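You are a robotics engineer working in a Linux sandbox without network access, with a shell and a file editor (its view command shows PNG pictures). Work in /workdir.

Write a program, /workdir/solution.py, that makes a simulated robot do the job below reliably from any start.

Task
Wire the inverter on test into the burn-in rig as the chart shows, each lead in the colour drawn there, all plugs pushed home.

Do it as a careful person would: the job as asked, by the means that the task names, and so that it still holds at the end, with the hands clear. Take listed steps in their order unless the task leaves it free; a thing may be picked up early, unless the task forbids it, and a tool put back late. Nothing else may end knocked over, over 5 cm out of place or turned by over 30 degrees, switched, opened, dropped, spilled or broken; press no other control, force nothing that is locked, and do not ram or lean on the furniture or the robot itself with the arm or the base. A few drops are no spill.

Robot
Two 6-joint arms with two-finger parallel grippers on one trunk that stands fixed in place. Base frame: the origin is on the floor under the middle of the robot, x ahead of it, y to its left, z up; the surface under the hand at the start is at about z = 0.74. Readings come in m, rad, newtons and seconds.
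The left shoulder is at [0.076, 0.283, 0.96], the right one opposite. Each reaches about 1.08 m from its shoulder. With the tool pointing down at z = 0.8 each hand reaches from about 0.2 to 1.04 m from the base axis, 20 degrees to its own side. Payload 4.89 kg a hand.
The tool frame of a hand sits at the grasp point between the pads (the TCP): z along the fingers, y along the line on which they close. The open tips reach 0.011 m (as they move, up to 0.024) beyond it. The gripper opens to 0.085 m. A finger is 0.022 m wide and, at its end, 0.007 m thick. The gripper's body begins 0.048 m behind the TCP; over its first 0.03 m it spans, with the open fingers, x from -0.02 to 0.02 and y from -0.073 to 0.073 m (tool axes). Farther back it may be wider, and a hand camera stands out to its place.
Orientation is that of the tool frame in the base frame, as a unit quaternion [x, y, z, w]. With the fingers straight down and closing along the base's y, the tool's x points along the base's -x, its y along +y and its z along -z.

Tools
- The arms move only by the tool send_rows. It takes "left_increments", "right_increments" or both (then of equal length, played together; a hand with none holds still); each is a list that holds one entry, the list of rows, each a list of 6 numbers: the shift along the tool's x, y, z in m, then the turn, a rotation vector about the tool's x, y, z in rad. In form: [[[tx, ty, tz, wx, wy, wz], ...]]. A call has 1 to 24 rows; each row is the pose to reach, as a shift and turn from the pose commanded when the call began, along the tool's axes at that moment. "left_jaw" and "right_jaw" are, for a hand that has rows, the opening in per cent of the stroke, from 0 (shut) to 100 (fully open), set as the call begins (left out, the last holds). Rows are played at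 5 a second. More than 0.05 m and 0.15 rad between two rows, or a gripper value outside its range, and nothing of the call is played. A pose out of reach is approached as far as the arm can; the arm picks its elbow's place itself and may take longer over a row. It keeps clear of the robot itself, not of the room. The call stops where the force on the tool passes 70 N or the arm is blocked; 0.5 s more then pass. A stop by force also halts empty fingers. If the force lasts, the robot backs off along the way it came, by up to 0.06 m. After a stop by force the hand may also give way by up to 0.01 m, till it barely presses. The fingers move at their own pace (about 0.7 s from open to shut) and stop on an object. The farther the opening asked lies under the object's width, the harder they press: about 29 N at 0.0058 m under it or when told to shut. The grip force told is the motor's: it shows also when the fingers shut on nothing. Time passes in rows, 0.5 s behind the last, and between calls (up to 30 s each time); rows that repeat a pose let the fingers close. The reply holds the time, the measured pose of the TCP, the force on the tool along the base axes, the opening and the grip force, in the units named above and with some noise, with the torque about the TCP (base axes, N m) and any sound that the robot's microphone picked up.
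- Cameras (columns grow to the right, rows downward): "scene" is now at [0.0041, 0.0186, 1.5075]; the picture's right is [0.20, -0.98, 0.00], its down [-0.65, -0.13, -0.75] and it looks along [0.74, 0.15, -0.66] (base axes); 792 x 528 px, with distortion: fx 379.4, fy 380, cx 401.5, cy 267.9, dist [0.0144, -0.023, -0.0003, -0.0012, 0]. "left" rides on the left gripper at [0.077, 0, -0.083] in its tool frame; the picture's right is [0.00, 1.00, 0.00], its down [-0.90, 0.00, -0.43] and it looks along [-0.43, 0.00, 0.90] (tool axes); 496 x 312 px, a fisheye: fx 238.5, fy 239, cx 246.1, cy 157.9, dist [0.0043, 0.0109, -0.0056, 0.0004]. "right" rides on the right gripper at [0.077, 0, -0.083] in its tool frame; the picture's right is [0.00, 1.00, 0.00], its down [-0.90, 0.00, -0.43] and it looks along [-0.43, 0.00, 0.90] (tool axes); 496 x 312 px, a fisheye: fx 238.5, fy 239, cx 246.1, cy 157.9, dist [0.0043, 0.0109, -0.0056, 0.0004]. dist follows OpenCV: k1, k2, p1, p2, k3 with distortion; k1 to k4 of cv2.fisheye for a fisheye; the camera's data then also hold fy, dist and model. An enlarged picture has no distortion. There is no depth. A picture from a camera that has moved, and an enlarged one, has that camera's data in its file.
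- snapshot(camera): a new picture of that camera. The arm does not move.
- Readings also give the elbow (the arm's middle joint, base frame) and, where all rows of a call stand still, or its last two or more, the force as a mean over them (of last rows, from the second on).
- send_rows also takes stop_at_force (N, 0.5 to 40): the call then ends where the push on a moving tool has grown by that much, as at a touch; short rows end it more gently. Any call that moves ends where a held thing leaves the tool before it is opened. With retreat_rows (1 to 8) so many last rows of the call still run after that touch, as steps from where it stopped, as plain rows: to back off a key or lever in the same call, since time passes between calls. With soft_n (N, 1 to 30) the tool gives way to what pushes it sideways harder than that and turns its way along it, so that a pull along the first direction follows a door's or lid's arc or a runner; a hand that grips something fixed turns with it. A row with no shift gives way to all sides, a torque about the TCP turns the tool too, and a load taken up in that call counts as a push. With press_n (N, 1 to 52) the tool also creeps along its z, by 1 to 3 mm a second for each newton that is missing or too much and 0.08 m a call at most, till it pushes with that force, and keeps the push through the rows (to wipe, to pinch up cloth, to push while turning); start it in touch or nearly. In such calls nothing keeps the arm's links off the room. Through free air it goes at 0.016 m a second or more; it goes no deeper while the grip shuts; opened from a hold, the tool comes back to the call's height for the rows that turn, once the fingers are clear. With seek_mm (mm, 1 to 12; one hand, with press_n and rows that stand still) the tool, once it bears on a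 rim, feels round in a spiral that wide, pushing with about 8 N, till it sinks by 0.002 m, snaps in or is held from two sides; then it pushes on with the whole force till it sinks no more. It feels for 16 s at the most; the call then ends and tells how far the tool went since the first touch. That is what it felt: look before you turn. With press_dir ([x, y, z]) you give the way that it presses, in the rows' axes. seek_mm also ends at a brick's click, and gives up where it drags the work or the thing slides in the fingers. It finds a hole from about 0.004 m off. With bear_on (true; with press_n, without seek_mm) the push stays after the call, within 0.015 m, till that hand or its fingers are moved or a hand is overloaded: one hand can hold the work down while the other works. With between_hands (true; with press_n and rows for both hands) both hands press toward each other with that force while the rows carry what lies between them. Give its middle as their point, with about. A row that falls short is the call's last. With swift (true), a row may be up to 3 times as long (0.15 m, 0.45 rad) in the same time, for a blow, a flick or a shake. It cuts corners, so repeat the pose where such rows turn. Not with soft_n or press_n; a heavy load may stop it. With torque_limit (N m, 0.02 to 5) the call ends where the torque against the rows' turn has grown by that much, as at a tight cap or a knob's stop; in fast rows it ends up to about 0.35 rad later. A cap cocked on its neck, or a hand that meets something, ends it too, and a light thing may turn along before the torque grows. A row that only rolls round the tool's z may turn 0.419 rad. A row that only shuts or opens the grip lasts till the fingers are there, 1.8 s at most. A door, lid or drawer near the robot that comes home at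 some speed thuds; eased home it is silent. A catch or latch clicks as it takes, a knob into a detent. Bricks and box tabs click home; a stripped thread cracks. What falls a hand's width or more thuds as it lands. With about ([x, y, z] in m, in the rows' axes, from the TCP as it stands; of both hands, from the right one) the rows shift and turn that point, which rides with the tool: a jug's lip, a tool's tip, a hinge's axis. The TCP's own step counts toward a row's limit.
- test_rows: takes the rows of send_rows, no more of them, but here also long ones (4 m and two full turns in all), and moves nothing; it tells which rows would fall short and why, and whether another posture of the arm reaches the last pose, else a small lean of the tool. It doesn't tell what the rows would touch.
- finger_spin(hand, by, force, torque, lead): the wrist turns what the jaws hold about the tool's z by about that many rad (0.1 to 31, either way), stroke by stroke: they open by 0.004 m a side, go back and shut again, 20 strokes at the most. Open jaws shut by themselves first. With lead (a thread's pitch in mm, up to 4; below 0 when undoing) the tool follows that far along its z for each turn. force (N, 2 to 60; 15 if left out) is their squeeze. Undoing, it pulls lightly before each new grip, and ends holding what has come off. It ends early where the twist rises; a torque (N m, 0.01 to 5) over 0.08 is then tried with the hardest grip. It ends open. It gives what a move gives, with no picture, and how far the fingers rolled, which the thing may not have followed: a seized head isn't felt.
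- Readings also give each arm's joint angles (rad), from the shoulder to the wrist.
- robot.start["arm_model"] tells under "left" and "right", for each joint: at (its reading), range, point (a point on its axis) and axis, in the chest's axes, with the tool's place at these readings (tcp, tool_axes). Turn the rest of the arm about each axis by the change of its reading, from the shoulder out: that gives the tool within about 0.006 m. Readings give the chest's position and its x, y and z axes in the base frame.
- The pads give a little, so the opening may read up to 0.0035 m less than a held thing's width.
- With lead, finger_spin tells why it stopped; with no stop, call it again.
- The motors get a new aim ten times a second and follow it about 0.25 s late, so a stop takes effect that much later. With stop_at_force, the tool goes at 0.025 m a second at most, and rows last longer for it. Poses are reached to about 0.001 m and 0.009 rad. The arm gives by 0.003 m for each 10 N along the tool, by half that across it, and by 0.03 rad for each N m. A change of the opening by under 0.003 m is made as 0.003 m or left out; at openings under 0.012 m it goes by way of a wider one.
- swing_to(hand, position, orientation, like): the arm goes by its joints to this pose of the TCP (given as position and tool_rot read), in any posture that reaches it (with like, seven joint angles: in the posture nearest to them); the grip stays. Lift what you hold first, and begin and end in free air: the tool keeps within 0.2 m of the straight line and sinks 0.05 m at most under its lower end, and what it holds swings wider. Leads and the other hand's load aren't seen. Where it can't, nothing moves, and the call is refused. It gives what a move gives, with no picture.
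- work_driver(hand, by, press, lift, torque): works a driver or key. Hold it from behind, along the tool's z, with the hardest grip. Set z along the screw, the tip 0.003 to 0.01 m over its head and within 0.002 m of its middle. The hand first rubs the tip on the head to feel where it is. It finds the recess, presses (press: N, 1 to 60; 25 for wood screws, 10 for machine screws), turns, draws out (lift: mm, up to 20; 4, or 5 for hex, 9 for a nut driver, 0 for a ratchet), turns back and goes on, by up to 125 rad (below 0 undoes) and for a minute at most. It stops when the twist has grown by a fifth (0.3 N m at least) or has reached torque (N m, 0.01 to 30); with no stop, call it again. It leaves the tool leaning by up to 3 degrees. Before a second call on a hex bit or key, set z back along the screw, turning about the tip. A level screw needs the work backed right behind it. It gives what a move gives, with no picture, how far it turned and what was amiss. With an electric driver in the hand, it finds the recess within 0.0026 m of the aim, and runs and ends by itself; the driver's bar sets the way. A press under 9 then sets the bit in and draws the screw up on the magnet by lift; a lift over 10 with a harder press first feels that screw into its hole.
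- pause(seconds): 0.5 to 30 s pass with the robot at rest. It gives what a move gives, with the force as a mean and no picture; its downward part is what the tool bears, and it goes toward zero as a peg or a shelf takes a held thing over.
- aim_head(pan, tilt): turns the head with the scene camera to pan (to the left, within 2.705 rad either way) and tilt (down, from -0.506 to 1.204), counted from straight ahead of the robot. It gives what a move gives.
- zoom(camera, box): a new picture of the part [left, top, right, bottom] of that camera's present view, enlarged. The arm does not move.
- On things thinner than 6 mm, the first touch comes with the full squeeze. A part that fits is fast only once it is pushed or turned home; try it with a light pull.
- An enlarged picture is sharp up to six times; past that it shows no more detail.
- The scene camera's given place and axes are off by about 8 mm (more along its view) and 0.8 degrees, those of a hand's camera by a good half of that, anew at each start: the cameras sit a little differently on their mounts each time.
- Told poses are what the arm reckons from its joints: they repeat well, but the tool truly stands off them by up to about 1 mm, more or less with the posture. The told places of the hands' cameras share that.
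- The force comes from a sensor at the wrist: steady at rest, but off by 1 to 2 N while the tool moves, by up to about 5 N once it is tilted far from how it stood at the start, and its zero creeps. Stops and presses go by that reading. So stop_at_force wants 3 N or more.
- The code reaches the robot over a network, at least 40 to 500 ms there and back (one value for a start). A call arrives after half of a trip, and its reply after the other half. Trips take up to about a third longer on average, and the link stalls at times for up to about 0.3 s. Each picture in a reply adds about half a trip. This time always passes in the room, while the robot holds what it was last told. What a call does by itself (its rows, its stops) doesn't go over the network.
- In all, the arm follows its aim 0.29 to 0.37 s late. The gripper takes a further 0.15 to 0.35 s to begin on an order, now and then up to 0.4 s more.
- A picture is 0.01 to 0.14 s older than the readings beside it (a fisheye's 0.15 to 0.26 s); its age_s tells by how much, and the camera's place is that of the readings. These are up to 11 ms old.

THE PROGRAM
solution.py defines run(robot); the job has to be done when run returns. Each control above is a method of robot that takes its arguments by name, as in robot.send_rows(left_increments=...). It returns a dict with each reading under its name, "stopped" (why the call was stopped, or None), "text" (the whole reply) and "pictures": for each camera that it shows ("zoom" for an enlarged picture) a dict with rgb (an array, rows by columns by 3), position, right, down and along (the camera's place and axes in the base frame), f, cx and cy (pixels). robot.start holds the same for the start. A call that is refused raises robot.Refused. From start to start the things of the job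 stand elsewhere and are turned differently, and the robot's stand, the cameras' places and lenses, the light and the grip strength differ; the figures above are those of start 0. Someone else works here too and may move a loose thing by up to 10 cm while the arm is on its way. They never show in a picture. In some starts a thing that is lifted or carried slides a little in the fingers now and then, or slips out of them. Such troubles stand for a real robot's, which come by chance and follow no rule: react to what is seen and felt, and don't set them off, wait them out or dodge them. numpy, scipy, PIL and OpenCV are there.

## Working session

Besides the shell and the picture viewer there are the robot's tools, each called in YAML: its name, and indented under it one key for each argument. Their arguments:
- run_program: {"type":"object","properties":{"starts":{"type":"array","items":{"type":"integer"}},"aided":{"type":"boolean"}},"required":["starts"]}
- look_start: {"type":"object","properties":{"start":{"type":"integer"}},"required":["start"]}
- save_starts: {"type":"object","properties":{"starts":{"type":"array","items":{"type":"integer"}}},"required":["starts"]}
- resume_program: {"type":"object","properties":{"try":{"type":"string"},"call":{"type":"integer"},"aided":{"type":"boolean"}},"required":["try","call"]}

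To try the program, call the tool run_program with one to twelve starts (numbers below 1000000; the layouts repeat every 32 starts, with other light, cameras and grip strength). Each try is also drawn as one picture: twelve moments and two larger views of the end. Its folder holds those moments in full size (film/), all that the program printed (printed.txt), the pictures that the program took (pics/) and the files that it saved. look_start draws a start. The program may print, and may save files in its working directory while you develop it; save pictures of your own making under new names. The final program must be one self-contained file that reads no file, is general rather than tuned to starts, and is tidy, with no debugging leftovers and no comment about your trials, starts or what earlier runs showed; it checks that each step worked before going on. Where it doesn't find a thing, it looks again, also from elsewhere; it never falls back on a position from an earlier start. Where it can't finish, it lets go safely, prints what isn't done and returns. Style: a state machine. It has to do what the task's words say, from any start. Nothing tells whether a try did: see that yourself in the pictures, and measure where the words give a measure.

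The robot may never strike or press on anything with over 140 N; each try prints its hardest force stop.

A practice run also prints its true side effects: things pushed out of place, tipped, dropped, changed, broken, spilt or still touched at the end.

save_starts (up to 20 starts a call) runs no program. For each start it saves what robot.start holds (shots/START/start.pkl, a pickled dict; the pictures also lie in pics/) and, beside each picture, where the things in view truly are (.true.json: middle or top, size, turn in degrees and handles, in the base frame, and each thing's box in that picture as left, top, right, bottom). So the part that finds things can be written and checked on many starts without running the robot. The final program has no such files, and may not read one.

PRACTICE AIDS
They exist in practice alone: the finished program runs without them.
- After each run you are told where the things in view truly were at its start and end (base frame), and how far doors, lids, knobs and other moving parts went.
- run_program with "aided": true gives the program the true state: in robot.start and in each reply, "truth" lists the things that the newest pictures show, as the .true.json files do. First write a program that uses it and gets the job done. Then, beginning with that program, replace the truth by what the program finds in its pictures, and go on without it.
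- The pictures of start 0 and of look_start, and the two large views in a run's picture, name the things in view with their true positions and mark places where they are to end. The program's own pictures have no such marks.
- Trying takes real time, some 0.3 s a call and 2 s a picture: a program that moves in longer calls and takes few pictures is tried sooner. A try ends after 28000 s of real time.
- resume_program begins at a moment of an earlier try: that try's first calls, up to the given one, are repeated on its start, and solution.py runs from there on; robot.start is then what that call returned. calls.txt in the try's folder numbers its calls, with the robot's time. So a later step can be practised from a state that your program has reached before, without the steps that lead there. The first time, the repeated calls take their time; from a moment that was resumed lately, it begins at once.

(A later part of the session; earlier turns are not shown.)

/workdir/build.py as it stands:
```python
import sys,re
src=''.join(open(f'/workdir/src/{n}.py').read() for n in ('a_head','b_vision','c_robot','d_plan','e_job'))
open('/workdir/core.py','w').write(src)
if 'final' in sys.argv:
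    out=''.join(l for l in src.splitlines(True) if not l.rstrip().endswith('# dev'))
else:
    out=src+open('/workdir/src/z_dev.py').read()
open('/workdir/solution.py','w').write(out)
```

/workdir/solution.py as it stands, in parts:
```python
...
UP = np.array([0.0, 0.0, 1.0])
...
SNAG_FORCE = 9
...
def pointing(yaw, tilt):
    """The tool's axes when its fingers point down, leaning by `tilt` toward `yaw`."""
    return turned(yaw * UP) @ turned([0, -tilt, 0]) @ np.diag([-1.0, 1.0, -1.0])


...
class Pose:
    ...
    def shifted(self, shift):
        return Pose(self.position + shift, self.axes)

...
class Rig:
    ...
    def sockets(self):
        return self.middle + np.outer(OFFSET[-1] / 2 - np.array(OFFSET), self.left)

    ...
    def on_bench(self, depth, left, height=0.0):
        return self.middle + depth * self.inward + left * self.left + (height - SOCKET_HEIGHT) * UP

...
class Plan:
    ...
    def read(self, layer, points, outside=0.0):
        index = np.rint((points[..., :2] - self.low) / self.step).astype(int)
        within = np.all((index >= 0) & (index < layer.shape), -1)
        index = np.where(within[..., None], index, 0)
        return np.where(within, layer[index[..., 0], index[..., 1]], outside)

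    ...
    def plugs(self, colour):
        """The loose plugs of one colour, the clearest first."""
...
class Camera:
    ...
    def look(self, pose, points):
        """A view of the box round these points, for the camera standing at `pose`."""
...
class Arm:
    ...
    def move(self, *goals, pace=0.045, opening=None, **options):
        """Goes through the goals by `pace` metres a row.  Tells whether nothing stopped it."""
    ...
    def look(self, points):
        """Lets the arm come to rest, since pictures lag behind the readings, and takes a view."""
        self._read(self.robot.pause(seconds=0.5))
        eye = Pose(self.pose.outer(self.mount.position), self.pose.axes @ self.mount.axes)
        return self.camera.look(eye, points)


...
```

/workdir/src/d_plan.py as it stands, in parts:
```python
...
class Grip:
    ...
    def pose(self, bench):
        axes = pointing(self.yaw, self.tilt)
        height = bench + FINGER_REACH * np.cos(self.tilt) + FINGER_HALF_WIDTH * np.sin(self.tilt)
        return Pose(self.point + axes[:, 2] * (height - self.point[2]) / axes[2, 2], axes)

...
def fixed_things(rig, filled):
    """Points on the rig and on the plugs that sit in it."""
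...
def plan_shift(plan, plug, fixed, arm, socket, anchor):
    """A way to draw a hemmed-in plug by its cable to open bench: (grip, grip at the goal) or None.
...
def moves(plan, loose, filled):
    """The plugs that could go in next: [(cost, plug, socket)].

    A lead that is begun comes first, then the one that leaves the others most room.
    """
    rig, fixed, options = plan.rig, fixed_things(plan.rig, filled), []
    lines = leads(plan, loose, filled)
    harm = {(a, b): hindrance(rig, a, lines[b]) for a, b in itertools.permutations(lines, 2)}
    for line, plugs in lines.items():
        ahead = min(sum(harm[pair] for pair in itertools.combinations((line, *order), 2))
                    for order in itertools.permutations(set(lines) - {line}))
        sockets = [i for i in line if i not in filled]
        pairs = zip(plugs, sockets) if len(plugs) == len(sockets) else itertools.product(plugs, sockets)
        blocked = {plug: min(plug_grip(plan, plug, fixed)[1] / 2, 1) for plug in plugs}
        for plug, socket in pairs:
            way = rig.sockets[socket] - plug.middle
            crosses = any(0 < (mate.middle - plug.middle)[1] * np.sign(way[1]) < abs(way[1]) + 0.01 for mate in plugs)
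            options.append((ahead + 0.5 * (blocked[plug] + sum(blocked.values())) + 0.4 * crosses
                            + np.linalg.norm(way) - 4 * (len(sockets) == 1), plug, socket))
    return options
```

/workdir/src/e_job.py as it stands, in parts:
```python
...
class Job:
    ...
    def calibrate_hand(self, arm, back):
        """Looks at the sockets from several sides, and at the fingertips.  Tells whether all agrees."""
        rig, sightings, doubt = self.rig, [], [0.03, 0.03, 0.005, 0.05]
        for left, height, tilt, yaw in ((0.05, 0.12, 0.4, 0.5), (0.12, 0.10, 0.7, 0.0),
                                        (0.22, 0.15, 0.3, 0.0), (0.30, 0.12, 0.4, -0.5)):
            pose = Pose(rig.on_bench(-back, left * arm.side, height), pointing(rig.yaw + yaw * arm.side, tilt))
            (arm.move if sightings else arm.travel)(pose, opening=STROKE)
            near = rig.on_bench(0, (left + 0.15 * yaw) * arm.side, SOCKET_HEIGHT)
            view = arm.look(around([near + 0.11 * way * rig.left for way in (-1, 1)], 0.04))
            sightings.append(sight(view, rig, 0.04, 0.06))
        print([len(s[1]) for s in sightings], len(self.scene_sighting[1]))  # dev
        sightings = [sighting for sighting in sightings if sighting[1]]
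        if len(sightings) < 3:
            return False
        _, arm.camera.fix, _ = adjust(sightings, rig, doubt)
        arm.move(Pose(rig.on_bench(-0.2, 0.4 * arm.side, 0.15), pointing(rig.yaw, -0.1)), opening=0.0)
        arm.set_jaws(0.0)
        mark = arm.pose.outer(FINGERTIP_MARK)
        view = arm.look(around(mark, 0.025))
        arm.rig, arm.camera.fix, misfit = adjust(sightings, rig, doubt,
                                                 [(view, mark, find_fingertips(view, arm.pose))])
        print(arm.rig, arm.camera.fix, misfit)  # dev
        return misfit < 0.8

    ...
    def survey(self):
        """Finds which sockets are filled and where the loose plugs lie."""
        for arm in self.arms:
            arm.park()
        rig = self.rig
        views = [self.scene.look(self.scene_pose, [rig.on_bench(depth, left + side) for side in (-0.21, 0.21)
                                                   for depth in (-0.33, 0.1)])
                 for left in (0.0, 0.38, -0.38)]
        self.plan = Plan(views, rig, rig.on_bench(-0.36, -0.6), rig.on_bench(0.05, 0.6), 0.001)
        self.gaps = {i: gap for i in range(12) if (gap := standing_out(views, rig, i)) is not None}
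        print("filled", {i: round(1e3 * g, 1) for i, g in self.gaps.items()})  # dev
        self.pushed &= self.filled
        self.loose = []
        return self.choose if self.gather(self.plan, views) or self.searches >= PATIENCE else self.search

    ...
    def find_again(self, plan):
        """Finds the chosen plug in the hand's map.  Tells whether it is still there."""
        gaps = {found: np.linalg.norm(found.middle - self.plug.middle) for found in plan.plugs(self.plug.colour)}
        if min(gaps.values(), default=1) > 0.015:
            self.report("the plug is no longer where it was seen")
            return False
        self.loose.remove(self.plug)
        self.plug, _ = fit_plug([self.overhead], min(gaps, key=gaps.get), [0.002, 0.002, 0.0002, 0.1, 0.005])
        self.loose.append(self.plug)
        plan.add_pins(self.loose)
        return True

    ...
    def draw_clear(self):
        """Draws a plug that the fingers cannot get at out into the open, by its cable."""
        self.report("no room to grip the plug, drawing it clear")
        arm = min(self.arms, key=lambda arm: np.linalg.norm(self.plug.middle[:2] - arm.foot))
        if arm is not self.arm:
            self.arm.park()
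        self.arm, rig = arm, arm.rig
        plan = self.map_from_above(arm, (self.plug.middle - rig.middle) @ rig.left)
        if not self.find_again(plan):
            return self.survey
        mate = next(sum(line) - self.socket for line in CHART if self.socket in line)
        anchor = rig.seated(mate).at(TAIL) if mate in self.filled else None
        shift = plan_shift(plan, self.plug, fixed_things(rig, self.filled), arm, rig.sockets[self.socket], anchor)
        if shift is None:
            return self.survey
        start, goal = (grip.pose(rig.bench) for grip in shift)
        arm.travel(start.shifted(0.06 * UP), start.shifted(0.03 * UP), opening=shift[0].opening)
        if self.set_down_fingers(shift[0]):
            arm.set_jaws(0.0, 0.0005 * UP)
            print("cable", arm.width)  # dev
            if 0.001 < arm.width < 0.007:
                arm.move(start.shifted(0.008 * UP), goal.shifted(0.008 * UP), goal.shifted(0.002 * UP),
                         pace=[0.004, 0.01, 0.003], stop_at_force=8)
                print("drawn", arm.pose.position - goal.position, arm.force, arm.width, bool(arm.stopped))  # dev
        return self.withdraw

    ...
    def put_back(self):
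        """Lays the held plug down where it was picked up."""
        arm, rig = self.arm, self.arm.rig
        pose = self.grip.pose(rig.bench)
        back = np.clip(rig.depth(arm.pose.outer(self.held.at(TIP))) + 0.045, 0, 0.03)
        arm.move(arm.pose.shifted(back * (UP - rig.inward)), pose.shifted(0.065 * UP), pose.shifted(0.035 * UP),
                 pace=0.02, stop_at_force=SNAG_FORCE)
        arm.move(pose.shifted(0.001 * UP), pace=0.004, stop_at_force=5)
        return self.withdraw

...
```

```bash
cd /workdir && python - <<'E'
def rep(p,a,b):
    s=open(p).read(); assert s.count(a)==1,(p,a); open(p,'w').write(s.replace(a,b))
rep('src/d_plan.py','''            crosses = any(0 < (mate.middle - plug.middle)[1] * np.sign(way[1]) < abs(way[1]) + 0.01 for mate in plugs)
''','''            crosses = any(0 < (mate.middle - plug.middle)[1] * np.sign(way[1]) < abs(way[1]) + 0.01
                          for mate in plugs)
''')
e='src/e_job.py'
rep(e,'''            pose = Pose(rig.on_bench(-back, left * arm.side, height), pointing(rig.yaw + yaw * arm.side, tilt))
''','''            pose = Pose(rig.on_bench(-back, left * arm.side, height),
                        pointing(rig.yaw + yaw * arm.side, tilt))
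''')
rep(e,'''        views = [self.scene.look(self.scene_pose, [rig.on_bench(depth, left + side) for side in (-0.21, 0.21)
                                                   for depth in (-0.33, 0.1)])
                 for left in (0.0, 0.38, -0.38)]
''','''        corners = np.array([rig.on_bench(depth, left) for left in (-0.21, 0.21) for depth in (-0.33, 0.1)])
        views = [self.scene.look(self.scene_pose, corners + left * rig.left) for left in (0.0, 0.38, -0.38)]
''')
rep(e,'''        gaps = {found: np.linalg.norm(found.middle - self.plug.middle) for found in plan.plugs(self.plug.colour)}
        if min(gaps.values(), default=1) > 0.015:
''','''        off = {plug: np.linalg.norm(plug.middle - self.plug.middle) for plug in plan.plugs(self.plug.colour)}
        if min(off.values(), default=1) > 0.015:
''')
rep(e,'''min(gaps, key=gaps.get), [0.002''','''min(off, key=off.get), [0.002''')
rep(e,'''        shift = plan_shift(plan, self.plug, fixed_things(rig, self.filled), arm, rig.sockets[self.socket], anchor)
''','''        shift = plan_shift(plan, self.plug, fixed_things(rig, self.filled), arm,
                           rig.sockets[self.socket], anchor)
''')
rep(e,'''        arm.move(arm.pose.shifted(back * (UP - rig.inward)), pose.shifted(0.065 * UP), pose.shifted(0.035 * UP),
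                 pace=0.02, stop_at_force=SNAG_FORCE)
''','''        arm.move(arm.pose.shifted(back * (UP - rig.inward)), pose.shifted(0.065 * UP),
                 pose.shifted(0.035 * UP), pace=0.02, stop_at_force=SNAG_FORCE)
''')
E
python build.py final; awk 'length>110 {print FNR": "$0}' solution.py; python build.py; python -c "import solution"
```

```text
(no output)
```

run_program:
  starts: [20,21,22,23,24,25,26,27,28,29,30,31]

```text
start 20: the program ran to its end; ended at 793 s after 403 calls; force stops 0; side effects: none; picture: runs/021_start20/film.png
truly, at the start (base frame, m): red test lead middle [0.568, 0.227, 0.742]; red banana plug middle [0.681, 0.257, 0.746], turned -91.0 degrees; red banana plug middle [0.676, 0.19, 0.746], turned -92.0 degrees; black test lead middle [0.669, 0.171, 0.743]; black banana plug middle [0.783, 0.174, 0.746], turned -105.0 degrees; black banana plug middle [0.767, 0.112, 0.746], turned -105.0 degrees; red test lead middle [0.676, 0.002, 0.743]; red banana plug middle [0.79, 0.021, 0.746], turned -97.0 degrees; red banana plug middle [0.782, -0.043, 0.746], turned -97.0 degrees; brown test lead middle [0.622, -0.239, 0.743]; brown banana plug middle [0.735, -0.259, 0.746], turned -116.0 degrees; brown banana plug middle [0.706, -0.317, 0.746], turned -116.0 degrees; blue test lead middle [0.667, -0.105, 0.743]; blue banana plug middle [0.781, -0.098, 0.746], turned -103.0 degrees; blue banana plug middle [0.767, -0.16, 0.746], turned -103.0 degrees; green test lead middle [0.625, -0.472, 0.743]
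truly, at the end (base frame, m): red test lead middle [0.716, 0.155, 0.761]; red banana plug middle [0.821, 0.224, 0.782], turned -90.0 degrees; red banana plug middle [0.821, 0.083, 0.782], turned -90.0 degrees; black test lead middle [0.724, 0.07, 0.764]; black banana plug middle [0.821, 0.174, 0.782], turned -90.0 degrees; black banana plug middle [0.821, -0.039, 0.782], turned -90.0 degrees; red test lead middle [0.715, -0.024, 0.76]; red banana plug middle [0.821, 0.035, 0.782], turned -90.0 degrees; red banana plug middle [0.821, -0.085, 0.782], turned -90.0 degrees; brown test lead middle [0.719, -0.237, 0.76]; brown banana plug middle [0.821, -0.151, 0.782], turned -90.0 degrees; brown banana plug middle [0.821, -0.321, 0.782], turned -90.0 degrees; blue test lead middle [0.752, -0.3, 0.773]; blue banana plug middle [0.821, -0.197, 0.782], turned -90.0 degrees; blue banana plug middle [0.821, -0.371, 0.782], turned -90.0 degrees; green test lead middle [0.719, -0.332, 0.761]
151 272.2 load N: no room to grip the plug, drawing it clear
360 686.9 ammeter IN: no room to grip the plug, drawing it clear
403 792.6 All six leads are in.
gaps [0.4, 0.1, 0.2, 0.2, 0.4, 0.6, 0.5, 0.2, 0.4, 0.4, -0.1, 0.3] real 1172

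start 21: the program ran to its end; ended at 943 s after 440 calls; force stops 0; side effects: none; picture: runs/021_start21/film.png
truly, at the start (base frame, m): red test lead middle [0.58, 0.232, 0.743]; red banana plug middle [0.685, 0.286, 0.746], turned -76.0 degrees; red banana plug middle [0.69, 0.226, 0.746], turned -78.0 degrees; black test lead middle [0.598, 0.14, 0.744]; black banana plug middle [0.712, 0.147, 0.746], turned -102.0 degrees; black banana plug middle [0.699, 0.087, 0.746], turned -103.0 degrees; red test lead middle [0.631, -0.01, 0.743]; red banana plug middle [0.735, 0.038, 0.746], turned -81.0 degrees; red banana plug middle [0.745, -0.025, 0.746], turned -81.0 degrees; brown test lead middle [0.518, -0.111, 0.742]; brown banana plug middle [0.632, -0.117, 0.746], turned -109.0 degrees; brown banana plug middle [0.611, -0.177, 0.746], turned -109.0 degrees; blue test lead middle [0.622, -0.218, 0.746]; blue banana plug middle [0.716, -0.155, 0.746], turned -71.0 degrees; blue banana plug middle [0.737, -0.216, 0.746], turned -71.0 degrees; green test lead middle [0.57, -0.378, 0.743]
truly, at the end (base frame, m): red test lead middle [0.666, 0.205, 0.761]; red banana plug middle [0.771, 0.274, 0.782], turned -90.0 degrees; red banana plug middle [0.771, 0.133, 0.782], turned -90.0 degrees; black test lead middle [0.674, 0.118, 0.763]; black banana plug middle [0.771, 0.224, 0.782], turned -90.0 degrees; black banana plug middle [0.771, 0.011, 0.782], turned -90.0 degrees; red test lead middle [0.665, 0.022, 0.761]; red banana plug middle [0.771, 0.085, 0.782], turned -90.0 degrees; red banana plug middle [0.771, -0.035, 0.782], turned -90.0 degrees; brown test lead middle [0.668, -0.186, 0.762]; brown banana plug middle [0.771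, -0.101, 0.782], turned -90.0 degrees; brown banana plug middle [0.771, -0.271, 0.782], turned -90.0 degrees; blue test lead middle [0.669, -0.231, 0.762]; blue banana plug middle [0.771, -0.147, 0.782], turned -90.0 degrees; blue banana plug middle [0.771, -0.321, 0.782], turned -90.0 degrees; green test lead middle [0.668, -0.283, 0.764]
99 186.4 Missing:  ['brown']
199 394.7 load L: no room to grip the plug, drawing it clear
268 567.9 ammeter IN: no room to grip the plug, drawing it clear
398 844.2 inverter EARTH: no room to grip the plug, drawing it clear
440 942.0 All six leads are in.
gaps [0.2, 0.3, 0.2, 0.2, 0.2, 0.4, 0.3, 0.5, 0.7, -0.1, 0.4, 0.3] real 1278

start 22: the program ran to its end; ended at 827 s after 448 calls; force stops 0; side effects: none; picture: runs/021_start22/film.png
truly, at the start (base frame, m): red test lead middle [0.602, 0.486, 0.743]; red banana plug middle [0.716, 0.473, 0.746], turned -113.0 degrees; red banana plug middle [0.691, 0.414, 0.746], turned -113.0 degrees; black test lead middle [0.653, 0.302, 0.743]; black banana plug middle [0.752, 0.359, 0.746], turned -77.0 degrees; black banana plug middle [0.767, 0.297, 0.746], turned -77.0 degrees; red test lead middle [0.616, 0.139, 0.743]; red banana plug middle [0.708, 0.209, 0.746], turned -69.0 degrees; red banana plug middle [0.731, 0.149, 0.746], turned -69.0 degrees; brown test lead middle [0.65, -0.119, 0.744]; brown banana plug middle [0.744, -0.056, 0.746], turned -70.0 degrees; brown banana plug middle [0.764, -0.111, 0.746], turned -76.0 degrees; blue test lead middle [0.65, -0.012, 0.743]; blue banana plug middle [0.737, 0.062, 0.746], turned -66.0 degrees; blue banana plug middle [0.763, 0.004, 0.746], turned -66.0 degrees; green test lead middle [0.672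, -0.19, 0.743]
truly, at the end (base frame, m): red test lead middle [0.716, 0.353, 0.761]; red banana plug middle [0.821, 0.424, 0.782], turned -90.0 degrees; red banana plug middle [0.821, 0.283, 0.782], turned -90.0 degrees; black test lead middle [0.724, 0.269, 0.765]; black banana plug middle [0.821, 0.374, 0.782], turned -90.0 degrees; black banana plug middle [0.821, 0.161, 0.782], turned -90.0 degrees; red test lead middle [0.715, 0.177, 0.761]; red banana plug middle [0.821, 0.235, 0.782], turned -90.0 degrees; red banana plug middle [0.821, 0.115, 0.782], turned -90.0 degrees; brown test lead middle [0.72, -0.048, 0.762]; brown banana plug middle [0.821, 0.049, 0.782], turned -90.0 degrees; brown banana plug middle [0.821, -0.121, 0.782], turned -90.0 degrees; blue test lead middle [0.72, -0.071, 0.763]; blue banana plug middle [0.821, 0.003, 0.782], turned -90.0 degrees; blue banana plug middle [0.821, -0.171, 0.782], turned -90.0 degrees; green test lead middle [0.718, -0.131, 0.764]
303 527.5 inverter DC-: the plug slipped out of the fingers
319 554.7 inverter DC-: the plug slipped out of the fingers
337 586.7 inverter DC-: the plug has turned in the fingers
358 651.1 inverter DC-: the plug has turned in the fingers
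448 826.6 All six leads are in.
gaps [0.7, 0.3, 0.3, 0.5, -0.1, 0.5, 0.3, 0.4, 0.5, 0.6, 0.7, 1.0] real 1234

start 23: the program ran to its end; ended at 644 s after 370 calls; force stops 0; side effects: none; picture: runs/021_start23/film.png
truly, at the start (base frame, m): red test lead middle [0.609, 0.233, 0.743]; red banana plug middle [0.694, 0.31, 0.746], turned -65.0 degrees; red banana plug middle [0.722, 0.252, 0.746], turned -65.0 degrees; black test lead middle [0.595, 0.19, 0.745]; black banana plug middle [0.707, 0.167, 0.746], turned -113.0 degrees; black banana plug middle [0.68, 0.117, 0.746], turned -115.0 degrees; red test lead middle [0.61, 0.047, 0.743]; red banana plug middle [0.723, 0.067, 0.746], turned -97.0 degrees; red banana plug middle [0.716, 0.003, 0.746], turned -97.0 degrees; brown test lead middle [0.643, -0.254, 0.743]; brown banana plug middle [0.746, -0.203, 0.746], turned -80.0 degrees; brown banana plug middle [0.757, -0.266, 0.746], turned -80.0 degrees; blue test lead middle [0.637, -0.153, 0.743]; blue banana plug middle [0.727, -0.081, 0.746], turned -68.0 degrees; blue banana plug middle [0.751, -0.141, 0.746], turned -68.0 degrees; green test lead middle [0.622, -0.381, 0.743]
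truly, at the end (base frame, m): red test lead middle [0.716, 0.204, 0.761]; red banana plug middle [0.821, 0.274, 0.782], turned -90.0 degrees; red banana plug middle [0.821, 0.133, 0.782], turned -90.0 degrees; black test lead middle [0.724, 0.117, 0.764]; black banana plug middle [0.821, 0.224, 0.782], turned -90.0 degrees; black banana plug middle [0.821, 0.011, 0.782], turned -90.0 degrees; red test lead middle [0.715, 0.027, 0.761]; red banana plug middle [0.821, 0.085, 0.782], turned -90.0 degrees; red banana plug middle [0.821, -0.035, 0.782], turned -90.0 degrees; brown test lead middle [0.72, -0.199, 0.762]; brown banana plug middle [0.821, -0.101, 0.782], turned -90.0 degrees; brown banana plug middle [0.821, -0.271, 0.782], turned -90.0 degrees; blue test lead middle [0.72, -0.223, 0.763]; blue banana plug middle [0.821, -0.147, 0.782], turned -90.0 degrees; blue banana plug middle [0.821, -0.321, 0.782], turned -90.0 degrees; green test lead middle [0.718, -0.283, 0.766]
370 644.0 All six leads are in.
gaps [0.1, 0.3, 0.3, 0.4, 0.1, 0.5, 0.4, 0.3, 0.4, 0.4, -0.0, 0.3] real 994

start 24: the program ran to its end; ended at 905 s after 427 calls; force stops 0; side effects: none; picture: runs/021_start24/film.png
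truly, at the start (base frame, m): red test lead middle [0.645, 0.204, 0.745]; red banana plug middle [0.732, 0.279, 0.746], turned -66.0 degrees; red banana plug middle [0.756, 0.223, 0.746], turned -63.0 degrees; black test lead middle [0.672, 0.145, 0.743]; black banana plug middle [0.784, 0.171, 0.746], turned -89.0 degrees; black banana plug middle [0.78, 0.107, 0.746], turned -94.0 degrees; red test lead middle [0.678, 0.027, 0.743]; red banana plug middle [0.792, 0.044, 0.746], turned -98.0 degrees; red banana plug middle [0.783, -0.019, 0.746], turned -98.0 degrees; brown test lead middle [0.697, -0.234, 0.744]; brown banana plug middle [0.803, -0.185, 0.746], turned -80.0 degrees; brown banana plug middle [0.809, -0.251, 0.746], turned -80.0 degrees; blue test lead middle [0.719, -0.104, 0.743]; blue banana plug middle [0.824, -0.059, 0.746], turned -83.0 degrees; blue banana plug middle [0.832, -0.123, 0.746], turned -83.0 degrees; green test lead middle [0.685, -0.322, 0.744]
truly, at the end (base frame, m): red test lead middle [0.766, 0.203, 0.761]; red banana plug middle [0.871, 0.274, 0.782], turned -90.0 degrees; red banana plug middle [0.871, 0.133, 0.782], turned -90.0 degrees; black test lead middle [0.775, 0.118, 0.761]; black banana plug middle [0.871, 0.224, 0.782], turned -90.0 degrees; black banana plug middle [0.871, 0.011, 0.782], turned -90.0 degrees; red test lead middle [0.764, 0.024, 0.761]; red banana plug middle [0.871, 0.085, 0.782], turned -90.0 degrees; red banana plug middle [0.871, -0.035, 0.782], turned -90.0 degrees; brown test lead middle [0.774, -0.199, 0.758]; brown banana plug middle [0.871, -0.101, 0.782], turned -90.0 degrees; brown banana plug middle [0.871, -0.271, 0.782], turned -90.0 degrees; blue test lead middle [0.771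, -0.22, 0.762]; blue banana plug middle [0.871, -0.147, 0.782], turned -90.0 degrees; blue banana plug middle [0.871, -0.321, 0.782], turned -90.0 degrees; green test lead middle [0.772, -0.273, 0.759]
237 450.3 inverter EARTH: no room to grip the plug, drawing it clear
316 633.8 inverter N: no room to grip the plug, drawing it clear
386 794.4 ammeter OUT: no room to grip the plug, drawing it clear
427 903.9 All six leads are in.
gaps [0.3, 0.2, 0.8, 0.9, 0.8, 0.6, 0.5, 0.6, 0.6, 0.4, 0.2, 0.5] real 1285

start 25: the program ran to its end; ended at 665 s after 371 calls; force stops 0; side effects: none; picture: runs/021_start25/film.png
truly, at the start (base frame, m): red test lead middle [0.591, 0.28, 0.743]; red banana plug middle [0.662, 0.37, 0.746], turned -54.0 degrees; red banana plug middle [0.699, 0.319, 0.746], turned -54.0 degrees; black test lead middle [0.555, 0.126, 0.741]; black banana plug middle [0.65, 0.192, 0.746], turned -72.0 degrees; black banana plug middle [0.671, 0.123, 0.746], turned -75.0 degrees; red test lead middle [0.658, 0.136, 0.743]; red banana plug middle [0.763, 0.183, 0.746], turned -82.0 degrees; red banana plug middle [0.772, 0.12, 0.746], turned -82.0 degrees; brown test lead middle [0.652, -0.137, 0.743]; brown banana plug middle [0.765, -0.117, 0.746], turned -96.0 degrees; brown banana plug middle [0.758, -0.181, 0.746], turned -96.0 degrees; blue test lead middle [0.636, 0.006, 0.743]; blue banana plug middle [0.75, 0.001, 0.746], turned -108.0 degrees; blue banana plug middle [0.73, -0.059, 0.746], turned -108.0 degrees; green test lead middle [0.675, -0.283, 0.743]
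truly, at the end (base frame, m): red test lead middle [0.716, 0.302, 0.76]; red banana plug middle [0.821, 0.374, 0.782], turned -90.0 degrees; red banana plug middle [0.821, 0.233, 0.782], turned -90.0 degrees; black test lead middle [0.723, 0.218, 0.767]; black banana plug middle [0.821, 0.324, 0.782], turned -90.0 degrees; black banana plug middle [0.821, 0.111, 0.782], turned -90.0 degrees; red test lead middle [0.715, 0.127, 0.761]; red banana plug middle [0.821, 0.185, 0.782], turned -90.0 degrees; red banana plug middle [0.821, 0.065, 0.782], turned -90.0 degrees; brown test lead middle [0.721, -0.099, 0.762]; brown banana plug middle [0.821, -0.001, 0.782], turned -90.0 degrees; brown banana plug middle [0.821, -0.171, 0.782], turned -90.0 degrees; blue test lead middle [0.72, -0.122, 0.763]; blue banana plug middle [0.821, -0.047, 0.782], turned -90.0 degrees; blue banana plug middle [0.821, -0.221, 0.782], turned -90.0 degrees; green test lead middle [0.719, -0.182, 0.763]
371 664.5 All six leads are in.
gaps [1.0, 0.3, 0.4, 0.3, 0.2, 0.4, 0.3, 0.5, 0.3, 0.4, 0.6, 0.8] real 1025

start 26: the program ran to its end; ended at 645 s after 363 calls; force stops 0; side effects: none; picture: runs/021_start26/film.png
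truly, at the start (base frame, m): red test lead middle [0.589, 0.199, 0.743]; red banana plug middle [0.675, 0.274, 0.746], turned -65.0 degrees; red banana plug middle [0.702, 0.216, 0.746], turned -65.0 degrees; black test lead middle [0.54, 0.044, 0.743]; black banana plug middle [0.63, 0.117, 0.746], turned -67.0 degrees; black banana plug middle [0.653, 0.058, 0.746], turned -66.0 degrees; red test lead middle [0.544, -0.032, 0.743]; red banana plug middle [0.659, -0.02, 0.746], turned -100.0 degrees; red banana plug middle [0.647, -0.083, 0.746], turned -101.0 degrees; brown test lead middle [0.594, -0.247, 0.743]; brown banana plug middle [0.71, -0.258, 0.746], turned -114.0 degrees; brown banana plug middle [0.683, -0.317, 0.746], turned -109.0 degrees; blue test lead middle [0.569, -0.212, 0.744]; blue banana plug middle [0.668, -0.152, 0.746], turned -75.0 degrees; blue banana plug middle [0.683, -0.214, 0.746], turned -75.0 degrees; green test lead middle [0.578, -0.387, 0.743]
truly, at the end (base frame, m): red test lead middle [0.666, 0.153, 0.761]; red banana plug middle [0.771, 0.224, 0.782], turned -90.0 degrees; red banana plug middle [0.771, 0.083, 0.782], turned -90.0 degrees; black test lead middle [0.675, 0.067, 0.76]; black banana plug middle [0.771, 0.174, 0.782], turned -90.0 degrees; black banana plug middle [0.771, -0.039, 0.782], turned -90.0 degrees; red test lead middle [0.664, -0.024, 0.762]; red banana plug middle [0.771, 0.035, 0.782], turned -90.0 degrees; red banana plug middle [0.771, -0.085, 0.782], turned -90.0 degrees; brown test lead middle [0.671, -0.249, 0.762]; brown banana plug middle [0.771, -0.151, 0.782], turned -90.0 degrees; brown banana plug middle [0.771, -0.321, 0.782], turned -90.0 degrees; blue test lead middle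 [0.67, -0.272, 0.763]; blue banana plug middle [0.771, -0.197, 0.782], turned -90.0 degrees; blue banana plug middle [0.771, -0.371, 0.782], turned -90.0 degrees; green test lead middle [0.668, -0.333, 0.765]
363 644.7 All six leads are in.
gaps [0.3, 0.8, 0.4, 0.4, 0.3, 0.4, 0.4, 0.7, 0.7, 0.2, 0.3, 0.3] real 1039

start 27: the program ran to its end; ended at 805 s after 417 calls; force stops 0; side effects: none; picture: runs/021_start27/film.png
truly, at the start (base frame, m): red test lead middle [0.613, 0.361, 0.743]; red banana plug middle [0.727, 0.374, 0.746], turned -100.0 degrees; red banana plug middle [0.717, 0.311, 0.746], turned -100.0 degrees; black test lead middle [0.566, 0.226, 0.743]; black banana plug middle [0.676, 0.258, 0.746], turned -90.0 degrees; black banana plug middle [0.676, 0.194, 0.746], turned -90.0 degrees; red test lead middle [0.601, 0.071, 0.743]; red banana plug middle [0.685, 0.15, 0.746], turned -63.0 degrees; red banana plug middle [0.714, 0.093, 0.746], turned -63.0 degrees; brown test lead middle [0.583, -0.201, 0.743]; brown banana plug middle [0.663, -0.119, 0.746], turned -60.0 degrees; brown banana plug middle [0.694, -0.174, 0.746], turned -60.0 degrees; blue test lead middle [0.632, -0.029, 0.743]; blue banana plug middle [0.737, 0.017, 0.746], turned -83.0 degrees; blue banana plug middle [0.745, -0.047, 0.746], turned -83.0 degrees; green test lead middle [0.554, -0.274, 0.744]
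truly, at the end (base frame, m): red test lead middle [0.666, 0.304, 0.761]; red banana plug middle [0.771, 0.374, 0.782], turned -90.0 degrees; red banana plug middle [0.771, 0.233, 0.782], turned -90.0 degrees; black test lead middle [0.674, 0.218, 0.763]; black banana plug middle [0.771, 0.324, 0.782], turned -90.0 degrees; black banana plug middle [0.771, 0.111, 0.782], turned -90.0 degrees; red test lead middle [0.665, 0.124, 0.761]; red banana plug middle [0.771, 0.185, 0.782], turned -90.0 degrees; red banana plug middle [0.771, 0.065, 0.782], turned -90.0 degrees; brown test lead middle [0.671, -0.1, 0.761]; brown banana plug middle [0.771, -0.001, 0.782], turned -90.0 degrees; brown banana plug middle [0.771, -0.171, 0.782], turned -90.0 degrees; blue test lead middle [0.67, -0.123, 0.763]; blue banana plug middle [0.771, -0.047, 0.782], turned -90.0 degrees; blue banana plug middle [0.771, -0.221, 0.782], turned -91.0 degrees; green test lead middle [0.668, -0.183, 0.766]
126 219.2 inverter N: no room to grip the plug, drawing it clear
198 387.3 inverter DC-: no room to grip the plug, drawing it clear
374 716.9 ammeter IN: no room to grip the plug, drawing it clear
417 804.5 All six leads are in.
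gaps [0.7, 0.6, 0.9, 0.6, 0.6, 0.7, 1.0, 1.0, 1.1, 0.9, 0.7, 0.9] real 1134

start 28: the program ran to its end; ended at 862 s after 422 calls; force stops 0; side effects: none; picture: runs/021_start28/film.png
truly, at the start (base frame, m): red test lead middle [0.592, 0.409, 0.743]; red banana plug middle [0.706, 0.418, 0.746], turned -102.0 degrees; red banana plug middle [0.693, 0.355, 0.746], turned -102.0 degrees; black test lead middle [0.668, 0.292, 0.743]; black banana plug middle [0.779, 0.266, 0.746], turned -119.0 degrees; black banana plug middle [0.748, 0.211, 0.746], turned -119.0 degrees; red test lead middle [0.585, 0.086, 0.742]; red banana plug middle [0.694, 0.123, 0.746], turned -88.0 degrees; red banana plug middle [0.696, 0.059, 0.746], turned -88.0 degrees; brown test lead middle [0.641, -0.126, 0.744]; brown banana plug middle [0.754, -0.101, 0.746], turned -95.0 degrees; brown banana plug middle [0.747, -0.166, 0.746], turned -91.0 degrees; blue test lead middle [0.679, 0.007, 0.743]; blue banana plug middle [0.779, 0.064, 0.746], turned -76.0 degrees; blue banana plug middle [0.794, 0.002, 0.746], turned -76.0 degrees; green test lead middle [0.599, -0.191, 0.744]
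truly, at the end (base frame, m): red test lead middle [0.716, 0.305, 0.761]; red banana plug middle [0.821, 0.374, 0.782], turned -90.0 degrees; red banana plug middle [0.821, 0.233, 0.782], turned -90.0 degrees; black test lead middle [0.725, 0.218, 0.761]; black banana plug middle [0.821, 0.324, 0.782], turned -90.0 degrees; black banana plug middle [0.821, 0.111, 0.782], turned -90.0 degrees; red test lead middle [0.714, 0.125, 0.761]; red banana plug middle [0.821, 0.185, 0.782], turned -90.0 degrees; red banana plug middle [0.821, 0.065, 0.782], turned -90.0 degrees; brown test lead middle [0.719, -0.087, 0.761]; brown banana plug middle [0.821, -0.001, 0.782], turned -90.0 degrees; brown banana plug middle [0.821, -0.171, 0.782], turned -90.0 degrees; blue test lead middle [0.721, -0.14, 0.764]; blue banana plug middle [0.821, -0.047, 0.782], turned -90.0 degrees; blue banana plug middle [0.821, -0.221, 0.782], turned -89.0 degrees; green test lead middle [0.72, -0.181, 0.76]
264 484.2 load N: no room to grip the plug, drawing it clear
309 601.5 ammeter OUT: no room to grip the plug, drawing it clear
381 759.6 load N: no room to grip the plug, drawing it clear
422 861.4 All six leads are in.
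gaps [0.6, 0.4, 0.3, 0.4, 0.0, 0.7, 0.4, 0.3, 0.2, 0.4, 0.5, 0.5] real 1228

start 29: the program ran to its end; ended at 717 s after 389 calls; force stops 0; side effects: none; picture: runs/021_start29/film.png
truly, at the start (base frame, m): red test lead middle [0.689, 0.349, 0.743]; red banana plug middle [0.797, 0.389, 0.746], turned -86.0 degrees; red banana plug middle [0.801, 0.325, 0.746], turned -86.0 degrees; black test lead middle [0.641, 0.158, 0.744]; black banana plug middle [0.748, 0.207, 0.746], turned -79.0 degrees; black banana plug middle [0.752, 0.145, 0.746], turned -81.0 degrees; red test lead middle [0.687, 0.08, 0.743]; red banana plug middle [0.8, 0.093, 0.746], turned -105.0 degrees; red banana plug middle [0.79, 0.029, 0.746], turned -100.0 degrees; brown test lead middle [0.68, -0.139, 0.743]; brown banana plug middle [0.792, -0.118, 0.746], turned -96.0 degrees; brown banana plug middle [0.786, -0.182, 0.746], turned -96.0 degrees; blue test lead middle [0.682, -0.021, 0.743]; blue banana plug middle [0.797, -0.019, 0.746], turned -105.0 degrees; blue banana plug middle [0.78, -0.081, 0.746], turned -105.0 degrees; green test lead middle [0.685, -0.281, 0.743]
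truly, at the end (base frame, m): red test lead middle [0.766, 0.254, 0.761]; red banana plug middle [0.871, 0.324, 0.782], turned -90.0 degrees; red banana plug middle [0.871, 0.183, 0.782], turned -90.0 degrees; black test lead middle [0.774, 0.169, 0.764]; black banana plug middle [0.871, 0.274, 0.782], turned -90.0 degrees; black banana plug middle [0.871, 0.061, 0.782], turned -90.0 degrees; red test lead middle [0.764, 0.072, 0.761]; red banana plug middle [0.871, 0.135, 0.782], turned -90.0 degrees; red banana plug middle [0.871, 0.015, 0.782], turned -90.0 degrees; brown test lead middle [0.769, -0.135, 0.761]; brown banana plug middle [0.871, -0.051, 0.782], turned -90.0 degrees; brown banana plug middle [0.871, -0.221, 0.782], turned -90.0 degrees; blue test lead middle [0.8, -0.198, 0.776]; blue banana plug middle [0.871, -0.097, 0.782], turned -90.0 degrees; blue banana plug middle [0.871, -0.271, 0.782], turned -88.0 degrees; green test lead middle [0.769, -0.233, 0.762]
319 562.0 load N: no room to grip the plug, drawing it clear
389 716.5 All six leads are in.
gaps [0.4, 0.5, 0.5, 1.0, 0.4, 0.5, 0.5, 0.4, 0.9, 0.7, 0.5, 0.8] real 1075

start 30: the program ran to its end; ended at 704 s after 361 calls; force stops 0; side effects: none; picture: runs/021_start30/film.png
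truly, at the start (base frame, m): red test lead middle [0.69, 0.286, 0.743]; red banana plug middle [0.793, 0.335, 0.746], turned -81.0 degrees; red banana plug middle [0.804, 0.272, 0.746], turned -81.0 degrees; black test lead middle [0.637, 0.234, 0.744]; black banana plug middle [0.749, 0.217, 0.746], turned -112.0 degrees; black banana plug middle [0.723, 0.158, 0.746], turned -118.0 degrees; red test lead middle [0.732, 0.061, 0.743]; red banana plug middle [0.838, 0.104, 0.746], turned -84.0 degrees; red banana plug middle [0.845, 0.04, 0.746], turned -84.0 degrees; brown test lead middle [0.681, -0.207, 0.743]; brown banana plug middle [0.773, -0.139, 0.746], turned -70.0 degrees; brown banana plug middle [0.795, -0.199, 0.746], turned -70.0 degrees; blue test lead middle [0.71, -0.073, 0.743]; blue banana plug middle [0.804, -0.008, 0.746], turned -71.0 degrees; blue banana plug middle [0.824, -0.068, 0.746], turned -71.0 degrees; green test lead middle [0.722, -0.384, 0.743]
truly, at the end (base frame, m): red test lead middle [0.766, 0.253, 0.761]; red banana plug middle [0.871, 0.324, 0.782], turned -90.0 degrees; red banana plug middle [0.871, 0.183, 0.782], turned -90.0 degrees; black test lead middle [0.774, 0.168, 0.763]; black banana plug middle [0.871, 0.274, 0.782], turned -90.0 degrees; black banana plug middle [0.871, 0.061, 0.782], turned -90.0 degrees; red test lead middle [0.764, 0.074, 0.761]; red banana plug middle [0.871, 0.135, 0.782], turned -90.0 degrees; red banana plug middle [0.871, 0.015, 0.782], turned -90.0 degrees; brown test lead middle [0.772, -0.145, 0.758]; brown banana plug middle [0.871, -0.051, 0.782], turned -90.0 degrees; brown banana plug middle [0.871, -0.221, 0.782], turned -90.0 degrees; blue test lead middle [0.77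, -0.173, 0.762]; blue banana plug middle [0.871, -0.097, 0.782], turned -90.0 degrees; blue banana plug middle [0.871, -0.271, 0.782], turned -90.0 degrees; green test lead middle [0.77, -0.241, 0.76]
361 702.7 All six leads are in.
gaps [0.6, 0.4, 0.3, 0.9, 0.3, 0.5, 0.8, 0.8, 0.1, 0.2, 0.1, 0.5] real 1092

start 31: the program ran to its end; ended at 1395 s after 679 calls; force stops 0; side effects: none; picture: runs/021_start31/film.png
truly, at the start (base frame, m): red test lead middle [0.654, 0.324, 0.744]; red banana plug middle [0.761, 0.383, 0.746], turned -75.0 degrees; red banana plug middle [0.76, 0.319, 0.746], turned -75.0 degrees; black test lead middle [0.644, 0.229, 0.744]; black banana plug middle [0.748, 0.241, 0.746], turned -105.0 degrees; black banana plug middle [0.755, 0.176, 0.746], turned -101.0 degrees; red test lead middle [0.707, 0.135, 0.743]; red banana plug middle [0.823, 0.124, 0.746], turned -115.0 degrees; red banana plug middle [0.796, 0.066, 0.746], turned -115.0 degrees; brown test lead middle [0.719, -0.13, 0.744]; brown banana plug middle [0.832, -0.149, 0.746], turned -115.0 degrees; brown banana plug middle [0.804, -0.206, 0.746], turned -116.0 degrees; blue test lead middle [0.69, -0.039, 0.744]; blue banana plug middle [0.802, 0.005, 0.746], turned -84.0 degrees; blue banana plug middle [0.797, -0.06, 0.746], turned -82.0 degrees; green test lead middle [0.649, -0.339, 0.743]
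truly, at the end (base frame, m): red test lead middle [0.804, 0.21, 0.777]; red banana plug middle [0.871, 0.324, 0.782], turned -89.0 degrees; red banana plug middle [0.871, 0.183, 0.782], turned -90.0 degrees; black test lead middle [0.78, 0.182, 0.763]; black banana plug middle [0.871, 0.274, 0.782], turned -90.0 degrees; black banana plug middle [0.871, 0.061, 0.782], turned -90.0 degrees; red test lead middle [0.765, 0.07, 0.76]; red banana plug middle [0.871, 0.135, 0.782], turned -90.0 degrees; red banana plug middle [0.871, 0.015, 0.782], turned -90.0 degrees; brown test lead middle [0.769, -0.136, 0.761]; brown banana plug middle [0.871, -0.051, 0.782], turned -90.0 degrees; brown banana plug middle [0.871, -0.221, 0.782], turned -90.0 degrees; blue test lead middle [0.847, -0.211, 0.786]; blue banana plug middle [0.871, -0.098, 0.782], turned -89.0 degrees; blue banana plug middle [0.868, -0.271, 0.782], turned -90.0 degrees; green test lead middle [0.769, -0.232, 0.762]
73 125.2 inverter L: no room to grip the plug, drawing it clear
171 352.3 load N: no room to grip the plug, drawing it clear
250 531.8 Missing:  ['brown']
254 545.3 load N: the plug is not quite home
271 573.7 Missing:  ['brown']
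275 587.0 load N: the plug is not quite home
292 615.4 load L: the plug is not quite home
300 632.5 load L: the plug is not quite home
317 664.8 load N: the plug is not quite home
334 697.0 load N: the plug is not quite home
351 729.4 load N: the plug is not quite home
368 761.3 load N: the plug is not quite home
385 792.7 load N: the plug is not quite home
402 824.8 load N: the plug is not quite home
419 856.5 load N: the plug is not quite home
436 888.0 Missing:  ['brown']
440 901.2 load N: the plug is not quite home
457 929.9 load L: the plug is not quite home
465 946.4 load L: the plug is not quite home
593 1189.4 ammeter IN: no room to grip the plug, drawing it clear
637 1294.2 ammeter IN: no room to grip the plug, drawing it clear
679 1394.6 Not plugged home: load N
gaps [0.7, 0.8, 0.6, 0.9, 0.8, 0.9, 0.8, 0.7, 0.9, 0.1, 3.6, 0.4] real 2201
```

```bash
cd /workdir; awk '/call 171 /,/call 300 /' runs/021_start31/log.txt | cut -c1-190 | head -130
```

```text
[draw_clear call 171 zoom 44 t 352.3 real 528]
load N: no room to grip the plug, drawing it clear
shift plan 3.87 Grip(point=([ 0.7008, -0.1201,  0.7465]), yaw=0.3708, tilt=0.0, opening=0.018) Grip(point=([ 0.6908, -0.1701,  0.7465]), yaw=0.3708, tilt=0.0, opening=0.018)
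touch [0.0009 0.0001 0.003 ] True
cable 0.0028
drawn [-0.0005 -0.0001  0.0022] [-0.1 -0.1  0.5] 0.0028 False
[withdraw call 178 zoom 45 t 368.1 real 555]
[survey call 182 zoom 45 t 399.2 real 580]
filled {6: 0.7, 8: 0.7, 9: 0.5, 11: 0.5}
   loose black [(([0.748, 0.241]), -15, 0.98), (([0.754, 0.175]), -11, 0.97), (([0.725, 0.175]), -19, 0.31)]
[choose call 185 zoom 48 t 399.2 real 589]
links [  41. -100. -100. -100. -100.   42.] [  41. -100. -100. -100. -100.   42.]
== 7 right [ 0.7848 -0.0047  0.7465] 41 [(2.7, 0), (2.4, 2), (1.9, 3), (1.8, 5), (3.0, 1), (3.1, 4), (1.3, 7), (1.2, 10)]
[inspect call 185 zoom 48 t 399.2 real 590]
inspect [ 0.7869 -0.0045  0.7465] Grip(point=([ 0.7801, -0.0105,  0.7465]), yaw=0.7199, tilt=0.25, opening=0.022) 0.0
[grasp call 188 zoom 49 t 411.3 real 599]
hover [-0.0004  0.0002  0.0002] -0.001 0.66 raised [-0.0004  0.0001  0.0005] -0.028 0.77
touch [-0.0004  0.      0.0003] True
[carry call 193 zoom 50 t 421.4 real 608]
[aim call 195 zoom 50 t 431.1 real 631]
held [-0.1  0.5 -0. ] [ 0.006 -0.004] 0.94 | slid [-0.1  0.5 -0. ] [ 0.007 -0.004] 0.94
[enter call 197 zoom 51 t 432.2 real 633]
enter 0.0096 [-3.3  0.2  0.8] False
[push call 199 zoom 51 t 437.4 real 644]
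   drive [1.7 0.2 0.3] [-8.1 -0.4 -0.2] 0.012 False
   drive [ 4.5  0.  -0.3] [-6.9 -0.2 -0.8] 0.012 False
   drive [ 6.5 -0.2 -0. ] [-9.2 -0.5 -1. ] 0.012 True
   drive [ 6.6 -0.2  0.1] [-15.3   0.4  -0.2] 0.012 True
[let_go call 205 zoom 51 t 445.8 real 658]
[survey call 207 zoom 51 t 449.3 real 661]
filled {6: 0.7, 7: 0.5, 8: 0.6, 9: 0.5, 11: 0.4}
   loose black [(([0.748, 0.241]), -15, 0.97), (([0.754, 0.175]), -11, 0.95), (([0.703, 0.18 ]), -8, 0.34)]
[choose call 211 zoom 54 t 453.7 real 671]
links [  41. -100. -100. -100. -100.   42.] [  41. -100. -100. -100. -100.   42.]
== 10 right [ 0.7941 -0.0976  0.7465] 40 [(2.7, 0), (2.4, 2), (1.4, 3), (1.3, 5), (3.0, 1), (3.1, 4), (-3.0, 10)]
[inspect call 211 zoom 54 t 453.7 real 672]
inspect [ 0.7936 -0.0991  0.7465] Grip(point=([ 0.7856, -0.1074,  0.7465]), yaw=0.6794, tilt=0.25, opening=0.022) 0.57
[grasp call 214 zoom 55 t 464.3 real 681]
hover [-0.0003  0.0001  0.0007] -0.006 0.83 raised [-0.0004  0.      0.0009] -0.019 0.85
touch [-0.0006 -0.0004  0.0001] True
[carry call 219 zoom 56 t 474.6 real 697]
[aim call 221 zoom 56 t 487.4 real 735]
held [1.  0.4 0.1] [-0.001 -0.016] 0.82 | slid [ 0.8  0.5 -0. ] [ 0.001 -0.027] 0.79
[enter call 223 zoom 57 t 488.5 real 742]
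enter 0.0086 [-5.2 -0.6  0.7] False
[push call 227 zoom 57 t 496.1 real 767]
   drive [ 1.2  0.2 -0.2] [-9.1 -0.1  1.5] 0.012 False
   drive [ 2.3 -0.1 -0.1] [-14.7  -1.4   1.7] 0.012 False
   drive [ 2.5  0.  -0.3] [-21.8  -1.5   2.2] 0.012 False
   drive [ 3.7  0.2 -0.3] [-28.7   0.2   2.2] 0.012 False
[press_home call 234 zoom 57 t 507.0 real 806]
relief 0.0076
   drive [1.8 0.1 0.7] [-9.8 -0.4  1.8] 0.0076 False
   drive [2.  0.1 0.2] [-18.6   0.8   3.5] 0.0076 False
   drive [ 2.5  0.9 -0.5] [-25.6   0.2   3.8] 0.0076 False
   drive [ 3.   0.8 -0.1] [-31.8  -0.3   2. ] 0.0076 False
   drive [ 3.2  0.8 -0.1] [-42.1  -0.8   1.7] 0.0076 False
   drive [3.5 0.8 0. ] [-47.3  -1.1   1. ] 0.0076 False
[let_go call 244 zoom 57 t 523.6 real 863]
[survey call 246 zoom 57 t 528.2 real 878]
   seated 10 -0.025 0.0038
filled {6: 0.8, 7: 0.7, 8: 0.6, 10: 3.8, 11: 0.5}
   loose black [(([0.748, 0.241]), -15, 0.97), (([0.754, 0.175]), -11, 0.95), (([0.702, 0.18 ]), -8, 0.31)]
[search call 250 zoom 60 t 531.8 real 887]
Missing:  ['brown']
   loose brown [(([ 0.866, -0.044]), 4, 0.38)]
[choose call 254 zoom 61 t 545.3 real 898]
[reach_back call 254 zoom 61 t 545.3 real 898]
load N: the plug is not quite home
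[press_home call 255 zoom 61 t 549.0 real 902]
relief 0.0076
   drive [-0.2 -0.3 -0.8] [-13.3  -0.5   0.3] 0.0076 False
   drive [ 0.1 -0.4 -0.8] [-18.1   0.6  -0.9] 0.0076 False
   drive [ 0.6  0.3 -0.6] [-26.5  -0.4  -1.2] 0.0076 False
   drive [ 1.   0.4 -0.4] [-33.3   0.4  -1.4] 0.0076 False
   drive [ 1.1  0.8 -0.3] [-42.    0.   -1.4] 0.0076 False
   drive [ 1.   0.9 -0.3] [-49.6   0.3  -1.2] 0.0076 False
[let_go call 265 zoom 61 t 565.8 real 937]
[survey call 267 zoom 61 t 570.1 real 949]
   seated 10 -0.0245 0.0037
filled {6: 0.9, 7: 0.7, 8: 0.7, 10: 3.7, 11: 0.4}
   loose black [(([0.748, 0.241]), -15, 0.97), (([0.754, 0.175]), -11, 0.93), (([0.702, 0.18 ]), -8, 0.33)]
[search call 271 zoom 64 t 573.7 real 957]
Missing:  ['brown']
   loose brown [(([ 0.865, -0.044]), 4, 0.4)]
[choose call 275 zoom 65 t 587.0 real 969]
[reach_back call 275 zoom 65 t 587.0 real 969]
load N: the plug is not quite home
[press_home call 276 zoom 65 t 590.6 real 972]
relief 0.0076
   drive [-0.1  0.4 -0.7] [-9.4  0.8  0. ] 0.0076 False
   drive [ 0.2  0.6 -0.8] [-17.2  -0.3  -0.5] 0.0076 False
   drive [ 0.4  0.4 -0.7] [-23.7  -0.5  -2.3] 0.0076 False
   drive [ 0.8  0.7 -0.4] [-32.   -0.4  -0.7] 0.0076 False
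   drive [ 1.2  0.6 -0.1] [-42.1   0.   -1.1] 0.0076 False
   drive [ 1.3  0.9 -0.3] [-47.4   0.2  -1.8] 0.0076 False
[let_go call 286 zoom 65 t 607.2 real 1005]
[survey call 288 zoom 65 t 611.7 real 1016]
   seated 9 -0.0125 0.0007
   seated 10 -0.0245 0.0037
filled {6: 0.7, 7: 0.8, 8: 0.7, 9: 0.7, 10: 3.7, 11: 0.4}
   loose black [(([0.748, 0.241]), -15, 0.97), (([0.754, 0.175]), -11, 0.97), (([0.725, 0.175]), -19, 0.31)]
[choose call 292 zoom 68 t 615.4 real 1025]
[reach_back call 292 zoom 68 t 615.4 real 1025]
load L: the plug is not quite home
[press_home call 293 zoom 68 t 622.8 real 1030]
[let_go call 294 zoom 68 t 625.5 real 1038]
[survey call 296 zoom 68 t 628.6 real 1047]
   seated 10 -0.0245 0.0038
filled {6: 0.8, 7: 0.8, 8: 0.7, 9: 1.5, 10: 3.8, 11: 0.4}
   loose black [(([0.748, 0.241]), -15, 0.97), (([0.754, 0.175]), -11, 0.97), (([0.702, 0.18 ]), -8, 0.33)]
[choose call 300 zoom 71 t 632.5 real 1056]
```

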